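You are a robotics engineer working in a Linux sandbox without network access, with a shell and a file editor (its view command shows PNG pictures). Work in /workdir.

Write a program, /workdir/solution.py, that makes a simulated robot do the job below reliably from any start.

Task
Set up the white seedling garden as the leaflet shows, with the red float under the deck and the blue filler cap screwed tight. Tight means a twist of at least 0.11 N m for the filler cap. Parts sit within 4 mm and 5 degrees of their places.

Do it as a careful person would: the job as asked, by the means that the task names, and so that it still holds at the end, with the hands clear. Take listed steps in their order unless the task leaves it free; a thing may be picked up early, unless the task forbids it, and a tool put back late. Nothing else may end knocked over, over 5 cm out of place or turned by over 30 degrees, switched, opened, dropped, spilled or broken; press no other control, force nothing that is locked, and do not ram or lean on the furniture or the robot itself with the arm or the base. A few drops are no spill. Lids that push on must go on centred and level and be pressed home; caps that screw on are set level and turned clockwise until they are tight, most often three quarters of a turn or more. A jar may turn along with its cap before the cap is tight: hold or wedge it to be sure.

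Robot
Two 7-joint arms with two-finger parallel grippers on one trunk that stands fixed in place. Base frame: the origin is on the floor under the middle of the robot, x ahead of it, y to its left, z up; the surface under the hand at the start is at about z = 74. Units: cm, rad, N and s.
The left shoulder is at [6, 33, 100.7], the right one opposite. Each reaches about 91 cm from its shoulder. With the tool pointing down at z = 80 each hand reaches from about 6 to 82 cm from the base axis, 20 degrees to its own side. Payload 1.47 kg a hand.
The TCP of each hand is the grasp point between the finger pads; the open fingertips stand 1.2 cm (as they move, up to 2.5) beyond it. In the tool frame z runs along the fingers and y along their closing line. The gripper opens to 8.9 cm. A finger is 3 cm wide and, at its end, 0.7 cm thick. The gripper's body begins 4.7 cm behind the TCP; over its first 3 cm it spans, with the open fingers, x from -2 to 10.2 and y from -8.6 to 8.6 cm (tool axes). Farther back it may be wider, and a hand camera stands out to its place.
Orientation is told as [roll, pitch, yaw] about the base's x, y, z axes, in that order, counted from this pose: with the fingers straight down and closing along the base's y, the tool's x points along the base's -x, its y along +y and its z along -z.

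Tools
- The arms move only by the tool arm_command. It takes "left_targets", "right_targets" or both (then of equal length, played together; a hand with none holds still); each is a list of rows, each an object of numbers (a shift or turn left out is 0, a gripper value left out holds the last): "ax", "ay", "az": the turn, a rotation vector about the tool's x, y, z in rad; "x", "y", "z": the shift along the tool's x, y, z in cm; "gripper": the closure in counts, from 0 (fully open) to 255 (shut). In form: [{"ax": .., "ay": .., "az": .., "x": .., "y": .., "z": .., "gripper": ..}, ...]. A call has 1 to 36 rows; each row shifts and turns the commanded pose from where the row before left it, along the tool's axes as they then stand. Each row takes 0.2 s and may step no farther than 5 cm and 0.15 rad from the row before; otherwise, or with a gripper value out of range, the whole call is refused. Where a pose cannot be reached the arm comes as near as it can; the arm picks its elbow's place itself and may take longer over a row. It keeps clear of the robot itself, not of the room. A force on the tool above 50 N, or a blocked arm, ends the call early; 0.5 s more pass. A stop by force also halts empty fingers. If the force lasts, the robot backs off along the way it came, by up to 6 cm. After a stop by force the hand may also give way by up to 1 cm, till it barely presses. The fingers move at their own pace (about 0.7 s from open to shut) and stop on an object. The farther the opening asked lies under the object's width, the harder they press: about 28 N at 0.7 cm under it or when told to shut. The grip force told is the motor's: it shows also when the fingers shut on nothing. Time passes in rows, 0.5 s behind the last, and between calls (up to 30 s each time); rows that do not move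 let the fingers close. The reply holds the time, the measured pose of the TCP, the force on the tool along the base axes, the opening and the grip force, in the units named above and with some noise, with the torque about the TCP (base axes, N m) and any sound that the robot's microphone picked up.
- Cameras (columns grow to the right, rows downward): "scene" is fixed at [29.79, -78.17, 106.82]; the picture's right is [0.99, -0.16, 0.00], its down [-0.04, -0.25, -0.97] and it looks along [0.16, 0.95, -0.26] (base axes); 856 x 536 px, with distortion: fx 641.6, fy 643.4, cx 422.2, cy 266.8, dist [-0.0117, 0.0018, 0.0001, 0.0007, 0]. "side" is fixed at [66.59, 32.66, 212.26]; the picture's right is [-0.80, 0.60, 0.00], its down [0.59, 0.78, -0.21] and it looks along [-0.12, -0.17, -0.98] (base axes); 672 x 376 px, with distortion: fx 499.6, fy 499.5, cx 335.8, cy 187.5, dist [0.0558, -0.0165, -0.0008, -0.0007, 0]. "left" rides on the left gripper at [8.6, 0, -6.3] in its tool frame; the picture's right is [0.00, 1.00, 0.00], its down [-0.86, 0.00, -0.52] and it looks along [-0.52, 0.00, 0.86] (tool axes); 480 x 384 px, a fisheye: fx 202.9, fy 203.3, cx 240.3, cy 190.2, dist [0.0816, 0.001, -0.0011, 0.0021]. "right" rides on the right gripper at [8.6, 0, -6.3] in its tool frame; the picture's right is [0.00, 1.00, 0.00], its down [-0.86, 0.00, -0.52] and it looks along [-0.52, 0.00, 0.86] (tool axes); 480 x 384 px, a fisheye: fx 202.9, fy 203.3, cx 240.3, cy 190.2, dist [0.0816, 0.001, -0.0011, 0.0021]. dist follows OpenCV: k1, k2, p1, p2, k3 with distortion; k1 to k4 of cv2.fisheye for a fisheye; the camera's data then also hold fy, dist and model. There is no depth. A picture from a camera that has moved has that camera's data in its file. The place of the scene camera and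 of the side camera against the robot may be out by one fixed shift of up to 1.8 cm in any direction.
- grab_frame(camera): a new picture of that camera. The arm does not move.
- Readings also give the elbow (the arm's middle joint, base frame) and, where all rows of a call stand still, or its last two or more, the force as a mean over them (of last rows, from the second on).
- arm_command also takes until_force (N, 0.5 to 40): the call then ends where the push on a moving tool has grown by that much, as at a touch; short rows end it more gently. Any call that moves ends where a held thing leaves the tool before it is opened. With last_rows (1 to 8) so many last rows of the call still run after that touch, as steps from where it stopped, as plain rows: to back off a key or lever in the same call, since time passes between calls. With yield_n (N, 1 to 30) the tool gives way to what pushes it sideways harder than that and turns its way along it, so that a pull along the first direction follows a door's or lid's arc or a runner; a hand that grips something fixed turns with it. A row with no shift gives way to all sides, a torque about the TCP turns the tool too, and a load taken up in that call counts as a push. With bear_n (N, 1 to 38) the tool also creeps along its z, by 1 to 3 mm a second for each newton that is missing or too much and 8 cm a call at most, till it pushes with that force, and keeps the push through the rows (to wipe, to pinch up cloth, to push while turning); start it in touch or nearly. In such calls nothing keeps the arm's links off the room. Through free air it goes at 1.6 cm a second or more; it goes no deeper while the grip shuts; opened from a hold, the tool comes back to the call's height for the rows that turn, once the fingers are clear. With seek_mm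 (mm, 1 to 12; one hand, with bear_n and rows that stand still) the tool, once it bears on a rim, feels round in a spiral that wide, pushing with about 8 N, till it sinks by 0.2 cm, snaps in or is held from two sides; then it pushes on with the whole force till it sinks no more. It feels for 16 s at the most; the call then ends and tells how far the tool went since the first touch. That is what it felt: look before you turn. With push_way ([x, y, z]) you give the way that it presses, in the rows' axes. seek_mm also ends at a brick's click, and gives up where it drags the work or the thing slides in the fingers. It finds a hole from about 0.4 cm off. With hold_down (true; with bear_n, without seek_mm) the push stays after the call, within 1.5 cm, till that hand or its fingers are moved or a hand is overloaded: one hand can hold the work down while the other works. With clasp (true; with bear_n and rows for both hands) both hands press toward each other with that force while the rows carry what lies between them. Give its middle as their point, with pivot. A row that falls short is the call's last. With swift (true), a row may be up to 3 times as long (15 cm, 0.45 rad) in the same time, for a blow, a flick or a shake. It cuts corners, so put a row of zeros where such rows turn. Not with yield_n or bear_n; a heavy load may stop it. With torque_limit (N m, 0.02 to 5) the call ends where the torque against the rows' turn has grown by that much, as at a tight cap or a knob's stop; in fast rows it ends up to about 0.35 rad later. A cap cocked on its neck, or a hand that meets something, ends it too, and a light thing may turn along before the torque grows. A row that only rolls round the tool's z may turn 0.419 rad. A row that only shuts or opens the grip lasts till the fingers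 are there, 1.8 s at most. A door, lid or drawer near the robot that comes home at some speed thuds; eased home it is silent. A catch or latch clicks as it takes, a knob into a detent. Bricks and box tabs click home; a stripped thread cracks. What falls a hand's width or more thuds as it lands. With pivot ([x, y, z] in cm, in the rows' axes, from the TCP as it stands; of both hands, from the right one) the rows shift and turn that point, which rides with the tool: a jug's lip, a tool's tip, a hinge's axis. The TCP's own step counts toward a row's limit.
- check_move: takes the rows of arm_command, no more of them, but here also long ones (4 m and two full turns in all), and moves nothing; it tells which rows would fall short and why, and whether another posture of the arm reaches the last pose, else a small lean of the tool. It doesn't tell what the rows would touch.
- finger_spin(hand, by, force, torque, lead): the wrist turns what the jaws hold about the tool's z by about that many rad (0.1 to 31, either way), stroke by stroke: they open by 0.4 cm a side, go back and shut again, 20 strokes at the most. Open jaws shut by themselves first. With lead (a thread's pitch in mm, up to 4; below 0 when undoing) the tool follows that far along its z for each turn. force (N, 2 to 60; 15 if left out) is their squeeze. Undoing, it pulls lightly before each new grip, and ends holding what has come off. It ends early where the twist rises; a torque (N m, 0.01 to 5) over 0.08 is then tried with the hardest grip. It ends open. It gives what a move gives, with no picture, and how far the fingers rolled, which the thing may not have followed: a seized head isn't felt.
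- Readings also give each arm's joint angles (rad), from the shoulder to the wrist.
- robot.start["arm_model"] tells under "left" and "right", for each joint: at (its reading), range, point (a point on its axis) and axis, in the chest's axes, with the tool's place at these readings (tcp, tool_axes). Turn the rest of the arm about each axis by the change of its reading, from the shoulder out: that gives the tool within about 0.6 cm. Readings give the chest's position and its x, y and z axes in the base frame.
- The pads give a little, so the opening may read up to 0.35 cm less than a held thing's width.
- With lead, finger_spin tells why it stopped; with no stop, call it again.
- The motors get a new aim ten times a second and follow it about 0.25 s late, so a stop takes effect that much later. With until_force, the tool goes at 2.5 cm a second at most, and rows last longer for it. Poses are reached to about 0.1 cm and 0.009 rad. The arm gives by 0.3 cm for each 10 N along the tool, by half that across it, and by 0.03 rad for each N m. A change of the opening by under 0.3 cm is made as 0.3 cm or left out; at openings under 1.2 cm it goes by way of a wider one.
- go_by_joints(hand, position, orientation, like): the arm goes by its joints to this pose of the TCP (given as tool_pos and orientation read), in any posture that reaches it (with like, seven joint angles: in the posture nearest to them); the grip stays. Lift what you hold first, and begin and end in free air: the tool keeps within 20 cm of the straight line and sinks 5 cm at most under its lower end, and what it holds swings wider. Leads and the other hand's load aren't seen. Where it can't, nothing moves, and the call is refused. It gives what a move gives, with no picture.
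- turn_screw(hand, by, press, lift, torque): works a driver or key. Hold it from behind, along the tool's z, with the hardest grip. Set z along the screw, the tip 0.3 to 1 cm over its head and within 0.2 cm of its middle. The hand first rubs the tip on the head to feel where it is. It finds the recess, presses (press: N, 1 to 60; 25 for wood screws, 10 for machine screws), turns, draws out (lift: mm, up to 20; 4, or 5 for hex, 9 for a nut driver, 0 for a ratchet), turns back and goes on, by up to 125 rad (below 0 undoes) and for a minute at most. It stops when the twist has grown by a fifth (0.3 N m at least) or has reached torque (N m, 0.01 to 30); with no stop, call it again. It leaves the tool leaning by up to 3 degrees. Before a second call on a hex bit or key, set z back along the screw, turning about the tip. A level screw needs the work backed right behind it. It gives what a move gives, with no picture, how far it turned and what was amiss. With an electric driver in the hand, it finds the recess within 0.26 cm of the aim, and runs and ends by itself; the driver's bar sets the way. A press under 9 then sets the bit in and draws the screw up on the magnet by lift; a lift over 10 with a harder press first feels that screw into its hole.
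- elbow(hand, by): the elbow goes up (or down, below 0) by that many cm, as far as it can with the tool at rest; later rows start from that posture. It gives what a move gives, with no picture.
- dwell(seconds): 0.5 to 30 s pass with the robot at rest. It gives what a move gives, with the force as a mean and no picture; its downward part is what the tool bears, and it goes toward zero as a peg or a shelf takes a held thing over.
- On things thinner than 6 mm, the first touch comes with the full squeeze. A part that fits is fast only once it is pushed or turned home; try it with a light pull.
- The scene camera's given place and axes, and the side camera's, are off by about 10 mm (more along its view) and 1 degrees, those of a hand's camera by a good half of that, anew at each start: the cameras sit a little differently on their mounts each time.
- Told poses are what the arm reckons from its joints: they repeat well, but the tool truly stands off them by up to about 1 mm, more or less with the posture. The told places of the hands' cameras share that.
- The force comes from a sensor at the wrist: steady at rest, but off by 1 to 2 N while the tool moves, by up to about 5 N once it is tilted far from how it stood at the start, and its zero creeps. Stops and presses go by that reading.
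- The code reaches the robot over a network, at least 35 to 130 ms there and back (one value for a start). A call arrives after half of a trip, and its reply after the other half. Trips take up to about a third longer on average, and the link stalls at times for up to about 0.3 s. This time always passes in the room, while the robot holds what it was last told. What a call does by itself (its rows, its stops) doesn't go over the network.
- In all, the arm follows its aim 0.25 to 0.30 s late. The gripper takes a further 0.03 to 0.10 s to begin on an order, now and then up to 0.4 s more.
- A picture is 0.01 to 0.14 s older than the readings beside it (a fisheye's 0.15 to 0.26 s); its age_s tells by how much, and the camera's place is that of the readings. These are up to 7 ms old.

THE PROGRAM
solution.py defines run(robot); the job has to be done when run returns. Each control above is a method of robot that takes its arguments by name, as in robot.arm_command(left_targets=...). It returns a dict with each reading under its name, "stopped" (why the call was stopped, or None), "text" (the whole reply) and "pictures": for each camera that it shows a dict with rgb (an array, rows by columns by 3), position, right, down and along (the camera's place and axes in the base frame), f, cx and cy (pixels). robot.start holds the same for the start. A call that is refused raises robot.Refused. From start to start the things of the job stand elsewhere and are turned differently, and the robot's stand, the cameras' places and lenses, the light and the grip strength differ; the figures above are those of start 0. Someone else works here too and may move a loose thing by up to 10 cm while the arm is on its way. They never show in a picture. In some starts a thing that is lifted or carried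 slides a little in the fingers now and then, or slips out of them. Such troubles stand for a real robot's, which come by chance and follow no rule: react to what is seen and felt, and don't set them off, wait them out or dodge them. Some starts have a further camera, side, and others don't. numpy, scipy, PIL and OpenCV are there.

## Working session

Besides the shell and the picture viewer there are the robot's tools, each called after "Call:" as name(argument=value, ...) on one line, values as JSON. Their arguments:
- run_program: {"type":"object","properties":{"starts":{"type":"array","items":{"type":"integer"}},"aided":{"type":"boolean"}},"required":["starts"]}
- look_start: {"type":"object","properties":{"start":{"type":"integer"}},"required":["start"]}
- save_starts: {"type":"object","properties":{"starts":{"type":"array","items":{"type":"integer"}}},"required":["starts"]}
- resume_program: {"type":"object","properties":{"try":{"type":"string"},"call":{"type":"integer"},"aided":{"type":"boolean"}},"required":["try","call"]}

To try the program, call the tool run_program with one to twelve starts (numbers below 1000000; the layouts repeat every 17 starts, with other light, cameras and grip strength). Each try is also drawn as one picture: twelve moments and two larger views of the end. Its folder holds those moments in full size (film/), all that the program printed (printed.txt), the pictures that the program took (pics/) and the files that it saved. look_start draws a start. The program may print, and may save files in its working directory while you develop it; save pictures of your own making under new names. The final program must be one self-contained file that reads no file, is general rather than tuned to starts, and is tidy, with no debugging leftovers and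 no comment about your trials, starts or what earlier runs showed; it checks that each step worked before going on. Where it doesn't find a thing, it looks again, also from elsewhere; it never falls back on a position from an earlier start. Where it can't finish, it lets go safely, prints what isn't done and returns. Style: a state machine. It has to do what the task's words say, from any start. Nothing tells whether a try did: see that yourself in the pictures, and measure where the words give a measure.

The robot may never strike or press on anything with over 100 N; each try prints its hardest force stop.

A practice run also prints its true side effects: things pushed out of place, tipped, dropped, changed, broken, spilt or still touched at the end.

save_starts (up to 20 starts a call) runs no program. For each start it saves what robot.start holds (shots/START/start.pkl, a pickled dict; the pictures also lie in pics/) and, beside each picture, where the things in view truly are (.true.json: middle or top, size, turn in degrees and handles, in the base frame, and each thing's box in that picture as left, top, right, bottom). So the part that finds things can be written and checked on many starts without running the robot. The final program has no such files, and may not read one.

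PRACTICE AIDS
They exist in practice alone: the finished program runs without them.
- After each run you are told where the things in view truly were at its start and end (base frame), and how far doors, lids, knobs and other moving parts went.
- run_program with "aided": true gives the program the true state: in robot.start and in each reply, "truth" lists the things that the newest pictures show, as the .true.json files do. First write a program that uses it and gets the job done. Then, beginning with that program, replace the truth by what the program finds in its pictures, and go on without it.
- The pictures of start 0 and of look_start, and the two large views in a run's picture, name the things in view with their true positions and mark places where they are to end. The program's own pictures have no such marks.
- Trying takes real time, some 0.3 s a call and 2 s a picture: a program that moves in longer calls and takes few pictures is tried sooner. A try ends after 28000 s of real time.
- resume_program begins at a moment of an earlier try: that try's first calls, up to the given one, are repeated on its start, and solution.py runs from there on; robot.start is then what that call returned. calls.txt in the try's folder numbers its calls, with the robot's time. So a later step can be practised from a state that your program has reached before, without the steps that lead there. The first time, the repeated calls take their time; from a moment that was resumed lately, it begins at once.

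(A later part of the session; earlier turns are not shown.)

```bash
cd /workdir && cat src/j_job.py
```

```text
# ---------------------------------------------------------------- the state machine

TOUCH, TIGHT, SEATED = 4.0, 0.2, 0.4
MOST_SETBACKS = 7
# How to go about a part, best first, and whether it is then bound for its seat or for the table.
PLANNERS = ((plan_for, True), (plan_to_draw, True), (plan_for, False), (plan_to_draw, False))
# Where to aim in turn, against the seat, when a part lands on a rim.
FEEL = ((0, 0), (0.15, 0), (-0.15, 0), (0, 0.15), (0, -0.15), (0.3, 0), (-0.3, 0))
# Shifts along the tool's x and z, and turns about its y, by which a part may have slid.
SMALL_SLIDES = list(product((-1.2, 0, 1.2), (-1.2, 0, 1.2), (0,)))
ALL_SLIDES = list(product((-1.6, 0, 1.6), (-4.5, -3, -1.5, 0, 1.5), (-0.8, -0.4, 0, 0.4, 0.8)))


class Job:
    """Each state is a method that returns the next state; a Setback leads to recover."""

    def __init__(self, robot):
        self.room = Room(robot)
        self.placed, self.spots, self.setbacks, self.record = {}, [], 0, 0
        self.step = self.part = self.plan = self.origin = self.heading = None
        self.targets, self.views, self.misses, self.usual_share = [], [], 0, 1.0

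    def run(self, state):
        while state:
            try:
                state = state()
            except (Setback, self.room.robot.Refused) as trouble:
                print(f"Setback: {trouble}")
                self.setbacks += 1
                state = self.recover if self.setbacks < MOST_SETBACKS else self.finish

    @property
    def hand(self):
        return self.plan.hand

    def open_steps(self):
        """The steps that are still to do, stage by stage."""
        stages = ([step for step in stage if step.name not in self.placed] for stage in STAGES)
        return [stage for stage in stages if stage]

    def seat_of(self, step):
        return self.placed[step.base].frame @ step.seat if step.base else step.seat

    def targets_for(self, step, part):
        """Where the part may be taken, best first: its seat, or places left free on the table."""
        stands, targets = 0 in part.kind.leans, []
        leans = (LYING, 0) if not stands else (0, LYING)[:len(part.kind.leans)]
        for lean, spot in product(leans, self.spots):
            target = aside(part.kind, spot, lean)
            others = Bodies(self.room.scenery([part]))
            spheres = beads(placed(target.seat, part.kind.solids))
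            if (others.distance(spheres[:, :3]) - spheres[:, 3]).min() > 2:
                targets.append(target)
        return [step] * (not stands or lean_of(part.frame) < TOPPLED) + targets

    def lookouts(self):
        """Points over the table, on each hand's side, that show all of it between them."""
        return [np.array([x, y, TABLE]) for x in (58, 72, 46) for y in (-22, 24)]

    # Finding the parts

    def survey(self):
        """Find all things on the table, and how the hands' cameras sit."""
        room = self.room
        room.things, room.unknown, views = [], UNSURVEYED, list(room.first_views)
        for hand, point in zip((room.right, room.left), self.lookouts()[2 * (self.setbacks % 3):]):
            views += hand.look_round(point, 44, (0, hand.arm.sign * np.pi / 2, np.pi))
            hand.rest()
        deck, tank = Thing(DECK), Thing(TANK)
        for deck.frame, _ in spot(deck, views, [], STANDING, room.top)[:1]:
            room.orient(deck, views[2:3], with_mount(1.0))
        room.things.append(deck)
        room.calibrate(room.right, deck, views, 1.0)
        room.calibrate(room.left, deck, views, 0.1)
        room.find_table([view for view in views if view.hand is room.left])
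        if room.add(lambda: Thing(BAR), views) + room.add(lambda: tank, views) + room.add(loaded_rack, views):
            raise Setback("the tank, the lamp bar or the rack isn't to be seen")
        room.orient(tank, views, standing(0.3))
        behind = (tank.frame[0, 3] + 5, room.top[0, 1] - 10), room.top[1]
        room.add(leaflet, views, 2, behind, yaws=np.arange(-1.8, -1.3, 0.05))
        room.unknown = []
        for hand in room.hands:
            close = hand.look_round(deck.frame[:3, 3], 22, np.arange(4) * np.pi / 2)
            hand.rest()
            room.calibrate(hand, deck, close, 0.1, 0.3)
            views += close
        for kind, count in ((FLOAT, 1), (CAP, 1), (CUP, 3), (PLUG, 3), (DOME, 3)):
            room.missing.update((part, []) for part in room.add(lambda: Thing(kind), views, count))
        room.tank = self.placed["tank"] = tank
        self.setbacks = 0
        return self.choose

    def search(self):
        """Look for what is missing: first round where it was last known, then all over."""
        room, views = self.room, []
        last = [np.r_[thing.middle[:2], TABLE] for thing, haunts in room.missing.items() if haunts]
        for point, distance in [(point, 34) for point in last[:1]] + [(point, 44) for point in self.lookouts()]:
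            views = views[-3:] + room.look(point, distance)
            if views:
                room.take_stock(views)
                for thing in list(room.missing):
                    room.refind(thing, views)
            if not room.missing:
                return self.examine if self.plan and self.hand.riders else self.choose
        print(f"The {next(iter(room.missing)).name} is nowhere to be seen.")
        return self.finish

    # Taking a part to its seat

    def choose(self):
        """Take up the next open step, with the part that has farthest to go."""
        room = self.room
        if room.missing:
            return self.search
        if not self.open_steps():
            return self.finish
        options = [(step, part, self.targets_for(step, part)) for step in self.open_steps()[0]
                   for part in room.things if part.kind is step.kind and part not in self.placed.values()]
        for step, part, _ in options:
            if step.kind is not CAP and is_at(part, self.seat_of(step)):
                part.mount(self.placed[step.base], step.seat)
                self.placed[step.name] = part
                return self.choose
        options.sort(key=lambda option: -norm((self.seat_of(option[0]) - option[1].frame)[:3, 3]))
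        attempts = [(planner, part, targets[index:]) for planner, direct in PLANNERS
                    for step, part, targets in options for index, target in enumerate(targets)
                    if (target is step) == direct]
        for planner, self.part, self.targets in attempts:
            self.step = self.targets[0]
            self.plan = planner(room, self.part, self.step, self.seat_of(self.step))
            if self.plan:
                return self.approach
        print(f"No hand has a way to take the {self.part.name}.")
        return self.finish

    def approach(self):
        """Bring the open hand over the part, and see whether it is still there."""
        room, hand, part = self.room, self.hand, self.part
        hand.other.rest()
        if self.step.long:
            seat = self.seat_of(self.step)
            views = hand.look_round(seat[:3, 3], 20, yaw_of(seat) + np.array([0, np.pi]))
            room.refit(room.tank, views or room.look(seat[:3, 3], 26), 0.5)
        way = way_to_part(self.plan, part, room.obstacles(hand, [part]))
        if np.isinf(way.cost):
            return self.reconsider()
        part.frame = way.frame
        hand.set_opening(self.plan.grip.opening)
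        hand.travel(way.joints)
        self.views = [hand.picture()]
        room.refit(part, self.views, 0.5)
        return self.grasp if self.plan.slide is None else self.draw

    def grasp(self):
        """Reach in with another look on the way, close the fingers and lift the part."""
        room, hand, part = self.room, self.hand, self.part
        grip, hold = self.plan.grip, self.plan.hold
        hand.shift(raised(part.frame @ hold, 7.5))
        for height in (3.5, 0):
            if hand.shift(raised(part.frame @ hold, height), until_force=TOUCH):
                raise Setback(f"the hand met something on its way to the {part.name}")
            self.views.append(hand.picture())
            room.refit(part, self.views, 0.1)
        hand.shift(part.frame @ hold)
        if (part.middle - part.floor)[2] < 0.3:
            hand.shift(raised(hand.frame, -0.5), step=0.1, until_force=2)
            hand.shift(raised(hand.frame, 0.1))
        hand.set_opening(0)
        if abs(hand.opening - grip.width + 0.15) > 0.45:
            raise Setback(f"the fingers didn't close on the {part.name}")
        if not part.base and lean_of(part.frame) < 0.02 and part.floor < TABLE + 0.1:
            self.spots.append(part.frame)
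            self.spots = sorted(self.spots, key=lambda spot: norm(spot[:2, 3] - (45, 0)))[:4]
        self.origin = part.frame
        part.mount(hand)
        part.local = pose((0, -carry(part.local, grip.point)[1], 0)) @ part.local
        self.misses, self.usual_share = 0, 1.0
        if hand.shift(raised(hand.frame, PICK_RISE), step=2.5) or not hand.grips:
            raise Setback(f"the {part.name} didn't come along")
        return self.carry

    def carry(self):
        """Bring the part over the first of its targets that it can reach as it is held."""
        room, hand = self.room, self.hand
        plan = self.plan._replace(hold=inverse(self.part.local))
        for target in self.targets:
            seat = self.seat_of(target)
            for drop in np.arange(target.drop, max(target.drop, target.fall) + 0.1, 0.7):
                self.step = target._replace(drop=drop)
                way = way_to_seat(plan, self.step, seat, room.obstacles(hand))
                if np.isfinite(way.cost):
                    self.heading = pose(rotation=seat[:3, :3].T @ way.frame[:3, :3])
                    with suppress(Unreachable):
                        hand.travel(way.joints)
                        return self.aim if target.base else self.put_down
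        raise Setback(f"there is no way to put the {self.part.name} anywhere")

    def goal(self, height):
        """The tool's pose that holds the part so high over its seat."""
        seat = self.seat_of(self.step) @ pose((*FEEL[self.misses % len(FEEL)], 0)) @ self.heading
        return raised(seat, height) @ inverse(self.part.local)

    def height(self):
        """How far the held part is above where the fingers should bring it."""
        return (self.part.frame - self.seat_of(self.step))[2, 3] - self.step.drop

    def fit_load(self, views, others, slides):
        """The matches of the held part where it is thought to be, and where it may have slid."""
        hand, part = self.hand, self.part
        held = HELD_LONG if part.kind in (DECK, BAR) else HELD
        kept = fit(part, views, others, held, hand.frame)
        if kept.share > 0.75:
            return kept, kept
        frames = [hand.frame @ nudge((x, 0, z, 0, swing, 0)) @ part.local for x, z, swing in slides]
        return kept, fit_from(frames, part, views, others, np.maximum(SLID, held), hand.frame)

    def aim(self):
        """Measure the seat, and the part in the fingers, and line them up."""
        room, hand, part, step = self.room, self.hand, self.part, self.step
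        views = []
        for doubt in (0.5, 0.1):
            views.append(hand.picture())
            if not hand.grips:
                raise Setback(f"the {part.name} isn't in the hand")
            kept, slid = self.fit_load([view.carried() for view in views], [], SMALL_SLIDES)
            if kept.share < min(self.usual_share - 0.15, max(0.5, slid.share - 0.22)):
                self.usual_share = kept.share
                raise Setback(f"the {part.name} seems to have slid in the fingers")
            if kept.share > (0.55 if step.long else 0.7):
                part.frame = kept.frame
            if not step.long:
                room.refit(room.tank, views, doubt)
            if hand.shift(self.goal(max(step.lead, step.drop) + 0.7), until_force=TOUCH):
                raise Setback(f"the {part.name} met something over its seat")
        return self.seat

    def seat(self):
        """Lower the part into its seat; if it stays on a rim, aim anew, a little to one side."""
        hand, step = self.hand, self.step
        hand.shift(self.goal(step.drop - 0.4 * bool(step.push)), step=0.2, until_force=TOUCH)
        if step.push:
            seek = {"seek_mm": step.seek} if step.seek and self.height() > SEATED else {}
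            hand.press(step.push, **seek)
            hand.ease()
        if not hand.grips:
            raise Setback(f"the {step.name} slipped out")
        if -0.3 < self.height() < SEATED:
            return self.tighten if step.kind is CAP else self.release
        hand.shift(raised(hand.frame, step.lead + 2.5 - step.drop - self.height()), step=0.5)
        self.misses += 1
        if self.misses == len(FEEL):
            raise Setback(f"the {step.name} doesn't go in")
        return self.examine if self.misses == (1 if step.seek else 3) else self.aim

    def tighten(self):
        """Turn the cap clockwise, stroke by stroke, bearing down so that the tank stays put."""
        room, hand, cap = self.room, self.hand, self.part
        grip, hold = self.plan.grip, self.plan.hold
        centre = self.seat_of(self.step)[:3, 3] + 0.15 * UP
        obstacles = Bodies(room.obstacles(hand, room.tank.group()))
        for stroke in range(24):
            slack, first = hand.twist(centre), hand.frame
            angle = hand.swing_room(centre, -1, hand.beads(), obstacles) + 0.45
            if angle < 0 and hand.swing(centre, angle, 0.09, torque_limit=0.15, **hand.bearing(6)):
                for _ in range(8):
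                    hand.swing(centre, -0.06, 0.03, **hand.bearing(6))
                    if hand.twist(centre) - slack > TIGHT:
                        hand.ease()
                        if stroke:
                            return self.release
                        hand.swing(centre, yaw_of(first @ inverse(hand.frame)) % (2 * np.pi) + 0.3, 0.09)
                        raise Setback("the cap is cocked on its neck")
            hand.ease()
            hand.set_opening(grip.width + RELEASE_ROOM)
            hand.shift(upright(*centre, yaw_of(cap.frame)) @ hold)
            hand.swing(centre, hand.swing_room(centre, 1, hand.beads(), obstacles), 0.14)
            hand.shift(upright(*centre, yaw_of(cap.frame)) @ hold)
            hand.set_opening(0)
            cap.local = inverse(hold)
            if not hand.grips:
                break
        raise Setback("the cap doesn't get tight")

    def let_go(self):
        hand = self.hand
        hand.set_opening(self.plan.grip.width + RELEASE_ROOM)
        self.part.mount(None)
        hand.shift(raised(hand.frame, 7), step=2)

    def release(self):
        self.let_go()
        self.part.mount(self.placed[self.step.base], self.step.seat)
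        return self.check

    def check(self):
        """See that the part has its seat; at a stage's end, that all in sight still have theirs."""
        room, part, kind = self.room, self.part, self.step.kind
        views, stage_done = [self.hand.picture()], len(self.open_steps()[0]) == 1
        self.placed[self.step.name] = part
        room.refit(room.tank, views, 0.1)
        if stage_done or not room.is_seated(part, views):
            views += room.look(room.tank.middle + 4 * UP, 30 if kind in (POST, BAR) else 24,
                               (-0.6, 0.6), 0.55 if kind is FLOAT else 0.8,
                               wrap(yaw_of(room.tank.frame) + np.pi / 2, np.pi))
            room.refit(room.tank, views, 0.1)
            kinds = [kind] if self.open_steps() else [DOME, *MARKERS, POST, BAR]
            for name, other in list(self.placed.items()):
                if other.kind in kinds and not room.is_seated(other, views):
                    room.miss(self.placed.pop(name))
        if room.missing:
            raise Setback(f"the {next(iter(room.missing)).name} isn't in its seat")
        if len(self.placed) > self.record:
            self.record, self.setbacks = len(self.placed), 0
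        return self.choose

    # Mending what went wrong

    def examine(self):
        """Have the other hand's camera tell how the part sits in the fingers."""
        room, hand, part = self.room, self.hand, self.part
        own = hand.picture()
        views = room.look(part.middle, 24, (-1.2, -0.4, 0.4, 1.2), 1.0)
        hand.other.rest()
        others = room.scenery([part]) + hand.solids(hand.joints)
        kept, slid = self.fit_load([own] + views, others, ALL_SLIDES)
        if not hand.grips:
            raise Setback(f"the {part.name} isn't in the hand")
        if slid.share > max(kept.share + 0.08, FOUND):
            part.frame = slid.frame
            self.usual_share = fit(part, [own], [], HELD, hand.frame).share
        elif kept.share > FOUND:
            part.frame = kept.frame
        if views and self.step.long:
            room.refit(room.tank, views, 0.3)
        return self.carry

    def draw(self):
        """Press on a part that the fingers can't get round, and slide it into the open."""
        hand, part, plan = self.hand, self.part, self.plan
        hand.shift(raised(part.frame @ plan.hold, 2), until_force=TOUCH)
        if not hand.shift(raised(part.frame @ plan.hold, -0.7), step=0.2, until_force=TOUCH):
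            raise Setback(f"the fingers didn't come down on the {part.name}")
        start = hand.frame
        hand.shift(pose(plan.slide) @ start, step=0.4, **hand.bearing(8))
        part.frame = pose((hand.frame - start)[:3, 3] * (1, 1, 0)) @ part.frame
        hand.shift(raised(hand.frame, PICK_RISE))
        self.room.refit(part, [hand.picture()], 0.8)
        return self.reconsider()

    def reconsider(self):
        """Choose anew after a move that brought no part to its seat."""
        self.setbacks += 1
        return self.choose if self.setbacks < MOST_SETBACKS else self.finish

    def put_down(self):
        """Set the part on the table, and see how it comes to rest."""
        hand = self.hand
        self.misses = 0
        hand.shift(self.goal(self.step.drop + 3))
        hand.shift(self.goal(self.step.drop - 1), step=0.3, until_force=TOUCH)
        hand.ease()
        self.let_go()
        self.room.miss(self.part)
        return self.reconsider()

    def recover(self):
        """Get the hand clear. A held part is carried on, or put down; any other is looked for."""
        room, part = self.room, self.part
        if not room.tank:
            return self.survey
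        if self.plan and self.hand.riders and self.hand.grips:
            self.hand.shift(raised(self.hand.frame, 3), until_force=8)
            if room.missing:
                return self.search
            if self.misses >= len(FEEL) or self.setbacks > 2:
                self.targets = [target for target in self.targets if not target.base] or self.targets
            return self.examine
        if self.plan and part not in self.placed.values():
            if self.hand.opening < self.plan.grip.width + 0.3:
                self.hand.set_opening(self.plan.grip.width + RELEASE_ROOM)
            if self.hand.frame[2, 3] < part.middle[2] + 8:
                self.hand.shift(raised(self.hand.frame, 8), until_force=8)
            if self.hand.riders:
                room.miss(part, self.origin, self.seat_of(self.step))
            elif part in room.things:
                room.miss(part)
        return self.choose

    def finish(self):
        """Leave the hands empty and clear, and tell what isn't done."""
        troubles = (Setback, self.room.robot.Refused)
        for hand in self.room.hands:
            with suppress(*troubles):
                if hand.riders:
                    hand.shift(raised(hand.frame, TABLE - self.part.floor), step=0.5, until_force=TOUCH)
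                    self.let_go()
        for hand in sorted(self.room.hands, key=lambda hand: -hand.frame[0, 3]):
            with suppress(*troubles):
                hand.rest()
        left = [step.name for stage in self.open_steps() for step in stage]
        print("Not done: " + ", ".join(left) if left else "The garden is set up.")


def run(robot):
    job = Job(robot)
    job.run(job.survey)
```

```bash
cd /workdir && cat src/a_head.py src/b_shape.py src/c_solid.py src/d_parts.py
```

```text
"""Assemble the seedling garden as its leaflet shows.

A state machine takes the leaflet's steps in order: float, deck, filler cap, net cups, plugs,
domes, markers, posts, lamp bar. Parts are found and measured by fitting their shapes to the
hand cameras' pictures, and each step is checked before the next begins. Units: cm, rad, N.
"""
from collections import namedtuple
from contextlib import suppress
from copy import copy
from itertools import islice, product

import cv2
import numpy as np
from scipy import ndimage
from scipy.sparse.csgraph import dijkstra
from scipy.spatial.transform import Rotation

TABLE = 74.0
UP = np.array([0.0, 0.0, 1.0])
TOOL_DOWN = np.diag([-1.0, 1.0, -1.0])
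HANDS = ("left", "right")


class Setback(Exception):
    """A step went wrong in a way that another attempt may mend."""


class Unreachable(Setback):
    """An arm has no clear posture or way for a move; it hasn't moved."""


# ---------------------------------------------------------------- poses (4 x 4 matrices)

def turn(vector):
    """The rotation matrix of a rotation vector."""
    return cv2.Rodrigues(np.asarray(vector, float))[0]


def turn_of(matrix):
    """The rotation vector of a rotation matrix or pose."""
    return Rotation.from_matrix(matrix[:3, :3]).as_rotvec()


def pose(position=(0, 0, 0), rotation=None):
    out = np.eye(4)
    out[:3, 3] = position
    if rotation is not None:
        out[:3, :3] = rotation
    return out


def upright(x, y, z, yaw=0.0):
    return pose((x, y, z), turn((0, 0, yaw)))


def nudge(six):
    """The pose of three shifts and a rotation vector."""
    return pose(six[:3], turn(six[3:]))


def inverse(frame):
    return pose(-frame[:3, :3].T @ frame[:3, 3], frame[:3, :3].T)


def carry(frame, points):
    return np.asarray(points, float) @ frame[:3, :3].T + frame[:3, 3]


def raised(frame, height):
    return pose((0, 0, height)) @ frame


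def yaw_of(frame):
    return float(np.arctan2(-frame[0, 1], frame[1, 1]))


def lean_of(frame):
    return float(np.arccos(np.clip(frame[2, 2], -1, 1)))


def wrap(angle, period=2 * np.pi):
    return (angle + period / 2) % period - period / 2


def norm(vectors):
    return np.linalg.norm(vectors, axis=-1)


def unit(vectors):
    return vectors / (norm(vectors)[..., None] + 1e-12)


# ---------------------------------------------------------------- shapes as sampled edges

def circle(radius, x=0.0, y=0.0, count=40):
    angle = np.arange(count) * 2 * np.pi / count
    return np.c_[x + radius * np.cos(angle), y + radius * np.sin(angle)]


def oblong(length, width, x=0.0, y=0.0, corner=0.0):
    """A rectangle's outline, anticlockwise, with rounded corners."""
    points = []
    for k, (sx, sy) in enumerate(((1, 1), (-1, 1), (-1, -1), (1, -1))):
        steps = np.linspace(0.02, 0.98, 3 + int(4 * corner)) if corner else np.array([0.5])
        angle = (k + steps) * np.pi / 2
        points.append(np.c_[x + sx * (length / 2 - corner) + corner * np.cos(angle),
                            y + sy * (width / 2 - corner) + corner * np.sin(angle)])
    return np.vstack(points)


class Edges:
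    """Points on a shape's edges, each with its tangent and the normals of its two faces.

    An edge counts where it is on the shape's outline; a painted one wherever its first face
    shows. colour names what is expected on the inner side of the edge; None allows anything.
    """

    def __init__(self, colour, starts, ends, first, second, painted=False, spacing=0.4):
        counts = np.maximum(1, np.round(norm(ends - starts) / spacing).astype(int))
        index = np.repeat(np.arange(len(starts)), counts)
        share = np.concatenate([(np.arange(n) + 0.5) / n for n in counts])[:, None]
        self.colour, self.painted = colour, painted
        self.points = starts[index] + share * (ends - starts)[index]
        self.tangents = unit(ends - starts)[index]
        self.first, self.second = first[index], second[index]

    def seen_from(self, eye):
        """The visible points, their tangents and the ways that lead out of the colour."""
        one = np.sum(self.first * (eye - self.points), axis=1) > 0
        two = np.sum(self.second * (eye - self.points), axis=1) > 0
        keep = one if self.painted else one != two
        outward = self.second if self.painted else self.first + self.second
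        return self.points[keep], self.tangents[keep], outward[keep]


def loft(colour, rings, hole=False, spacing=0.4):
    """The edges of a solid, or of a hole, through outlines at rising heights."""
    grid = np.array([np.c_[outline, np.full(len(outline), z)] for outline, z in rings])
    ahead = np.roll(grid, -1, axis=1)
    sides = unit(np.cross(ahead[:-1] - grid[:-1], grid[1:] - grid[:-1])) * (-1 if hole else 1)
    lid = np.broadcast_to(UP, grid[:1].shape)
    faces = np.concatenate([-lid, sides, lid])
    groups = [(grid, ahead, faces[:-1], faces[1:])]
    if not hole:
        groups.append((grid[:-1], grid[1:], np.roll(sides, 1, axis=1), sides))
    columns = [np.vstack([group[k].reshape(-1, 3) for group in groups]) for k in range(4)]
    return Edges(colour, *columns, spacing=spacing)


def prism(colour, outline, low, high, **options):
    return loft(colour, [(outline, low), (outline, high)], **options)


def lathe(colour, profile, x=0.0, y=0.0, **options):
    return loft(colour, [(circle(radius, x, y), z) for radius, z in profile], **options)


def painted(colour, outline, z, spacing=0.25):
    """A level outline, seen from above, that has the colour inside."""
    starts = np.c_[outline, np.full(len(outline), z)]
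    ends = np.roll(starts, -1, axis=0)
    return Edges(colour, starts, ends, np.broadcast_to(UP, starts.shape),
                 unit(np.cross(ends - starts, UP)), painted=True, spacing=spacing)



# ---------------------------------------------------------------- shapes as solids

Solid = namedtuple("Solid", "frame half radius colour")


def block(length, width, low, high, x=0.0, y=0.0, colour=None):
    """A box. One with a colour serves to spot its thing; if it has no height, for that alone."""
    half = np.array([length, width, high - low]) / 2
    return Solid(pose((x, y, (low + high) / 2)), half, norm(half), colour)


def peg(radius, low, high, x=0.0, y=0.0, colour=None):
    return block(2 * radius, 2 * radius, low, high, x, y, colour)._replace(radius=radius)


def placed(frame, solids):
    return [solid._replace(frame=frame @ solid.frame) for solid in solids]


def beads(solids):
    """Spheres (x, y, z, radius) that roughly fill the solids."""
    rows = []
    for frame, half, _, _ in (solid for solid in solids if solid.half[2]):
        size = np.clip(half.min(), 0.8, 2.6)
        axes = [np.linspace(-1, 1, int(np.ceil(h / size / 1.3))) * max(h - size, 0) for h in half]
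        centres = np.stack(np.meshgrid(*axes), axis=-1).reshape(-1, 3)
        rows.append(np.c_[carry(frame, centres), np.full(len(centres), size)])
    return np.vstack(rows)


class Bodies:
    """Solids, each a box cut to a cylinder about its own z, stacked for many queries at once."""

    def __init__(self, solids):
        solids = [solid for solid in solids if solid.half[2]] or solids
        self.inward = np.array([inverse(solid.frame)[:3] for solid in solids], np.float32)
        self.halves = np.array([solid.half for solid in solids], np.float32).T[..., None]
        self.radii = np.array([solid.radius for solid in solids], np.float32)[:, None]

    def local(self, points):
        """The points' x, y and z in every solid's own frame."""
        flat = np.reshape(points, (-1, 3)).astype(np.float32)
        return (self.inward[..., :3] @ flat.T + self.inward[..., 3:]).swapaxes(0, 1)

    def distance(self, points):
        """How far each point lies outside the nearest solid; below zero inside one."""
        local = self.local(points)
        x, y, z = np.abs(local) - self.halves
        side = np.hypot(np.maximum(x, 0), np.maximum(y, 0)) + np.minimum(np.maximum(x, y), 0)
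        side = np.maximum(side, np.hypot(local[0], local[1]) - self.radii)
        gap = np.hypot(np.maximum(side, 0), np.maximum(z, 0)) + np.minimum(np.maximum(side, z), 0)
        return gap.min(axis=0).reshape(np.shape(points)[:-1])

    def hide(self, eye, points, slack=0.1):
        """Which points lie inside a solid, or behind one as the eye sees it."""
        start = self.local(eye)
        ray = self.local(points) - start + 1e-6
        one, two = (slack - self.halves - start) / ray, (self.halves - slack - start) / ray
        a = ray[0] ** 2 + ray[1] ** 2
        b = start[0] * ray[0] + start[1] * ray[1]
        c = start[0] ** 2 + start[1] ** 2 - (self.radii - slack) ** 2
        root = np.sqrt(np.maximum(b * b - a * c, 0))
        enter = np.maximum(np.minimum(one, two).max(axis=0), (-b - root) / a)
        leave = np.minimum(np.maximum(one, two).min(axis=0), (-b + root) / a)
        return ((enter < leave) & (enter > 0) & (enter < 1)).any(axis=0)


# ---------------------------------------------------------------- the parts

# Colours as log(red / green), log(green / blue) and 0.3 log(brightness), less the table's.
COLOURS = {
    "white": (-0.23, -0.28, 0.1), "slate": (-0.37, -0.25, -0.14), "black": (-0.17, -0.24, -0.45),
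    "brown": (0.13, 0.15, -0.42), "clear": (-0.17, -0.2, 0.07), "red": (1.0, -0.12, -0.17),
    "blue": (-0.7, -0.84, -0.05), "green": (-0.57, 0.38, -0.12), "purple": (0.1, -0.75, -0.15),
    "yellow": (0.0, 1.15, -0.08), "steel": (-0.2, -0.22, 0.0)}

# The fingertips reach down to point and close over width, starting from opening. At yaw 0
# they close along the part's y. A grip with a cost is a second choice.
Grip = namedtuple("Grip", "point yaw width opening cost", defaults=(0,))
# A kind looks the same in so many places in one turn about its z; ROUND stands for any turn.
# It can rest on a floor when turned about its y by any of its leans. It counts as seen where
# the least share of its edges is found.
Kind = namedtuple("Kind", "name solids edges places grips leans least tell",
                  defaults=(1, (), (0,), 0.4, None))
# A tell bears out a part whose edges could be mistaken. Of its points that face a camera, a
# share above low must have tints that pass the test, and a share above high leaves no doubt.
Tell = namedtuple("Tell", "points normals test low high")
ROUND, LYING, INVERTED = 24, np.pi / 2, np.pi

HOLE_XS, HOLE_Y, RAIL_Y = (-6.8, 0.0, 6.8), 1.2, -3.8
STEM_X, NECK_X, SOCKET_X = -12.2, 12.2, 16.3
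PLATE, RAIL_TOP, NECK_TOP = 0.4, 1.9, 2.2
FLOOR, LEDGE, RIM, SOCKET_TOP = 0.55, 6.0, 7.0, 6.5

TANK = Kind(
    "tank",
    [block(30, 11, RIM, RIM, colour="white"), block(30, 11, 0, FLOOR),
     peg(1.6, FLOOR, 2.0, STEM_X, HOLE_Y)]
    + [block(29.6, 0.7, 0, RIM, y=y) for y in (-5.15, 5.15)]
    + [block(0.7, 10.6, 0, RIM, x) for x in (-14.65, 14.65)]
    + [peg(1.37, 0, SOCKET_TOP, x) for x in (-SOCKET_X, SOCKET_X)]
    + [peg(1.37, SOCKET_TOP, SOCKET_TOP, x, colour="white") for x in (-SOCKET_X, SOCKET_X)]
    + [block(30, 0.5, RIM, RIM, y=y, colour="white") for y in (-5.3, 5.3)],
    [prism("white", oblong(30, 11, corner=0.4), 0, RIM),
     prism("slate", circle(1.6, STEM_X, HOLE_Y, 24), 0.5, 2.0, spacing=0.2)]
    + [prism("white", circle(1.37, x, 0, 24), 0, SOCKET_TOP) for x in (-SOCKET_X, SOCKET_X)])

DECK = Kind(
    "deck",
    [block(29.3, 10.3, 0, PLATE, colour="slate"), block(18.6, 1.25, PLATE, RAIL_TOP, y=RAIL_Y),
     peg(1.45, PLATE, NECK_TOP, NECK_X, HOLE_Y)],
    [prism("slate", oblong(29.3, 10.3), 0, PLATE),
     prism("slate", circle(0.7, STEM_X, HOLE_Y, 16), 0, PLATE, hole=True),
     painted("black", circle(1.05, NECK_X, HOLE_Y, 24), NECK_TOP)]
    + [prism("slate", circle(2.15, x, HOLE_Y), 0, PLATE, hole=True) for x in HOLE_XS]
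    + [painted("black", oblong(2.55, 0.6, x, RAIL_Y), RAIL_TOP) for x in HOLE_XS],
    grips=[Grip((x, RAIL_Y, 1.2), yaw, 1.25, 3.0, 0.1 * abs(x)) for x in (0, -3.4, 3.4)
           for yaw in (0, np.pi)])

FLOAT = Kind(
    "float", [peg(1.2, 0, 1.75, colour="red"), peg(0.3, 1.75, 8.1, colour="red")],
    [lathe("red", [(1.2, 0), (1.2, 1.75)]), lathe("red", [(0.3, 1.75), (0.3, 8.1)], spacing=0.25)],
    ROUND, [Grip((0, 0, 5.9), 0, 0.6, 2.6)], (0, LYING, 1.71))

CAP = Kind(
    "cap", [peg(1.76, 0, 1.77, colour="blue")], [lathe("blue", [(1.76, 0), (1.76, 1.77)])],
    ROUND, [Grip((0, 0, 0.7), 0, 3.5, 5.2)], (0, LYING, INVERTED))

CUP = Kind(
    "net cup",
    [peg(1.6, 0, 3.75, colour="black"), peg(1.9, 2.4, 3.75), peg(2.55, 3.75, 4.1, colour="black"),
     peg(2.15, 4.1, 5.0)],
    [lathe("black", [(1.55, 0), (2.05, 3.75)]), lathe("black", [(2.55, 3.75), (2.55, 4.1)]),
     lathe("black", [(2.22, 4.1), (2.12, 5.0)])],
    ROUND, [Grip((0, 0, 3.1), 0, 5.0, 6.6), Grip((0, 0, 4.3), 0, 4.35, 5.9, 8)],
    (0, 1.31, INVERTED))

PLUG = Kind(
    "plug", [peg(1.33, 0, 3.5, colour="brown"), peg(1.58, 3.5, 5.2, colour="brown"),
             peg(1.0, 5.8, 6.6, colour="green")],
    [lathe("brown", [(1.25, 0), (1.65, 5.15)])],
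    ROUND, [Grip((0, 0, 4.2), 0, 3.3, 4.9)], (0, 1.49, INVERTED),
    tell=Tell(np.c_[circle(0.6, count=12), np.full(12, 6.2)], 0.8 * UP,
              lambda tints: tints[:, 1] - tints[:, 0] > 0.25, 0.1, 0.35))

# All shows through a dome, but nothing looks dark.
SHELL = lathe("clear", [(2.53, 0), (2.5, 3.7), (2.25, 4.1), (1.7, 4.5), (0.8, 4.6)])
DOME = Kind(
    "dome", [peg(2.5, 0, 4.5, colour="clear")],
    [SHELL, prism("clear", circle(2.4), 0, 0.05, hole=True)],
    ROUND, [Grip((0, 0, 1.8), 0, 5.0, 6.6)], (0, LYING, INVERTED),
    tell=Tell(SHELL.points, unit(SHELL.first + SHELL.second) * (SHELL.points[:, 2:] > 0.3),
              lambda tints: tints[:, 2] > -0.33, 0.8, 0.97))

MARKERS = [Kind(
    colour + " marker", [block(0.3, 2.4, 0, 4.6, colour=colour)],
    [prism(colour, oblong(0.3, 2.4), 0, 4.6, spacing=0.2)],
    2, [Grip((0, 0, 2.6), 0, 2.4, 3.8)], (LYING,)) for colour in ("green", "purple", "yellow")]

POST = Kind(
    "post", [peg(0.7, 0, 17, colour="steel")], [lathe(None, [(0.68, 0), (0.68, 17)])],
    ROUND, [Grip((0, 0, 13.5), 0, 1.4, 3.2)], (LYING,), 0.5)

BAR = Kind(
    "lamp bar",
    [block(36.4, 4.2, 2.2, 2.2, colour="white"), block(33, 4.2, 1.7, 2.75)]
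    + [peg(1.85, 0, 2.75, x) for x in (-SOCKET_X, SOCKET_X)],
    [prism("white", oblong(36.4, 4.2, corner=1.9), 1.7, 2.75)]
    + [prism("slate", circle(1.8, x, 0, 24), 0, 1.7) for x in (-SOCKET_X, SOCKET_X)],
    2, [Grip((x, 0, 1.5), 0, 4.2, 5.2, 0.1 * abs(x)) for x in (0, -3.4, 3.4)], least=0.28)

# The rack's y runs from its markers to its posts.
RACK_MARKERS, RACK_POSTS = (0.0, 5.0, -5.0), ((-2.62, 11.7), (2.62, 11.7))
RACK = Kind(
    "rack",
    [block(9.9, 18, 0, 1.1, y=2.55), block(9.9, 3.9, 0, 3.8, y=11.7)]
    + [block(4.7, 1.25, 1.1, 2.4, y=y) for y in RACK_MARKERS],
    [painted(None, oblong(9.9, 18, y=2.55), 1.1), painted(None, oblong(9.9, 3.9, y=11.7), 3.8)]
    + [painted(None, oblong(4.7, 1.25, y=y), 2.4) for y in RACK_MARKERS]
    + [painted("brown", circle(0.72, x, y, 16), 3.8) for x, y in RACK_POSTS])

# A leaflet leans back, toward its stand's y.
STAND = Kind("leaflet", [block(40, 13, 0, 4, y=10)] + [
    block(length, 6, 0, 0, length / 2 - 21.15, 3.2, "white") for length in (6, 30)], [])
SHEET = Kind("sheet", [block(42.3, 0.6, 0, 30.2, y=0.3)],
             [prism("white", oblong(42.3, 0.6, y=0.3), 0, 30.2, spacing=0.8)])
SHEET_ON_STAND = pose(rotation=turn((-0.49, 0, 0)))


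def resting(kind, lean, floor):
    """The pose in which a thing of the kind lies on a floor at the given lean."""
    rotation = turn((0, lean, 0))
    heights = [edges.points @ rotation[2] for edges in kind.edges] if lean else [[0]]
    return pose((0, 0, floor - min(map(min, heights))), rotation)


class Thing:
    """Something in the room. It rides on its base, a thing or a hand, if it has one."""

    def __init__(self, kind, frame=np.eye(4), base=None):
        self.kind, self.name = kind, kind.name
        self.base, self.riders, self.local = None, [], frame
        self.mount(base, frame)

    @property
    def frame(self):
        return self.base.frame @ self.local if self.base else self.local

    @frame.setter
    def frame(self, frame):
        self.local = inverse(self.base.frame) @ frame if self.base else frame

    @property
    def middle(self):
        points = beads(self.kind.solids)[:, :3]
        return carry(self.frame, (points.min(axis=0) + points.max(axis=0)) / 2)

    @property
    def outline(self):
        return carry(self.frame, np.vstack([edges.points for edges in self.kind.edges]))

    @property
    def floor(self):
        return self.outline[:, 2].min()

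    def mount(self, base, local=None):
        """Let it ride on another base, or on none, where it is or at the given place on it."""
        frame = self.frame
        if self.base:
            self.base.riders.remove(self)
        if base:
            base.riders.append(self)
        self.base = base
        self.frame = frame
        if local is not None:
            self.local = local

    def root(self):
        return self.base.root() if isinstance(self.base, Thing) else self

    def group(self):
        """The thing and all that rides on it."""
        return [self] + [thing for rider in self.riders for thing in rider.group()]

    def solids(self, origin=np.eye(4)):
        """The solids of its group, as seen from the given frame."""
        return [solid for thing in self.group()
                for solid in placed(inverse(origin) @ thing.frame, thing.kind.solids)]


def loaded_rack():
    rack = Thing(RACK)
    for kind, y in zip(MARKERS, RACK_MARKERS):
        Thing(kind, upright(0, y, 1.2, np.pi / 2), rack)
    for x, y in RACK_POSTS:
        Thing(POST, pose((x, y, 1.0)), rack)
    return rack


def leaflet():
    return Thing(SHEET, SHEET_ON_STAND, Thing(STAND)).base
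```

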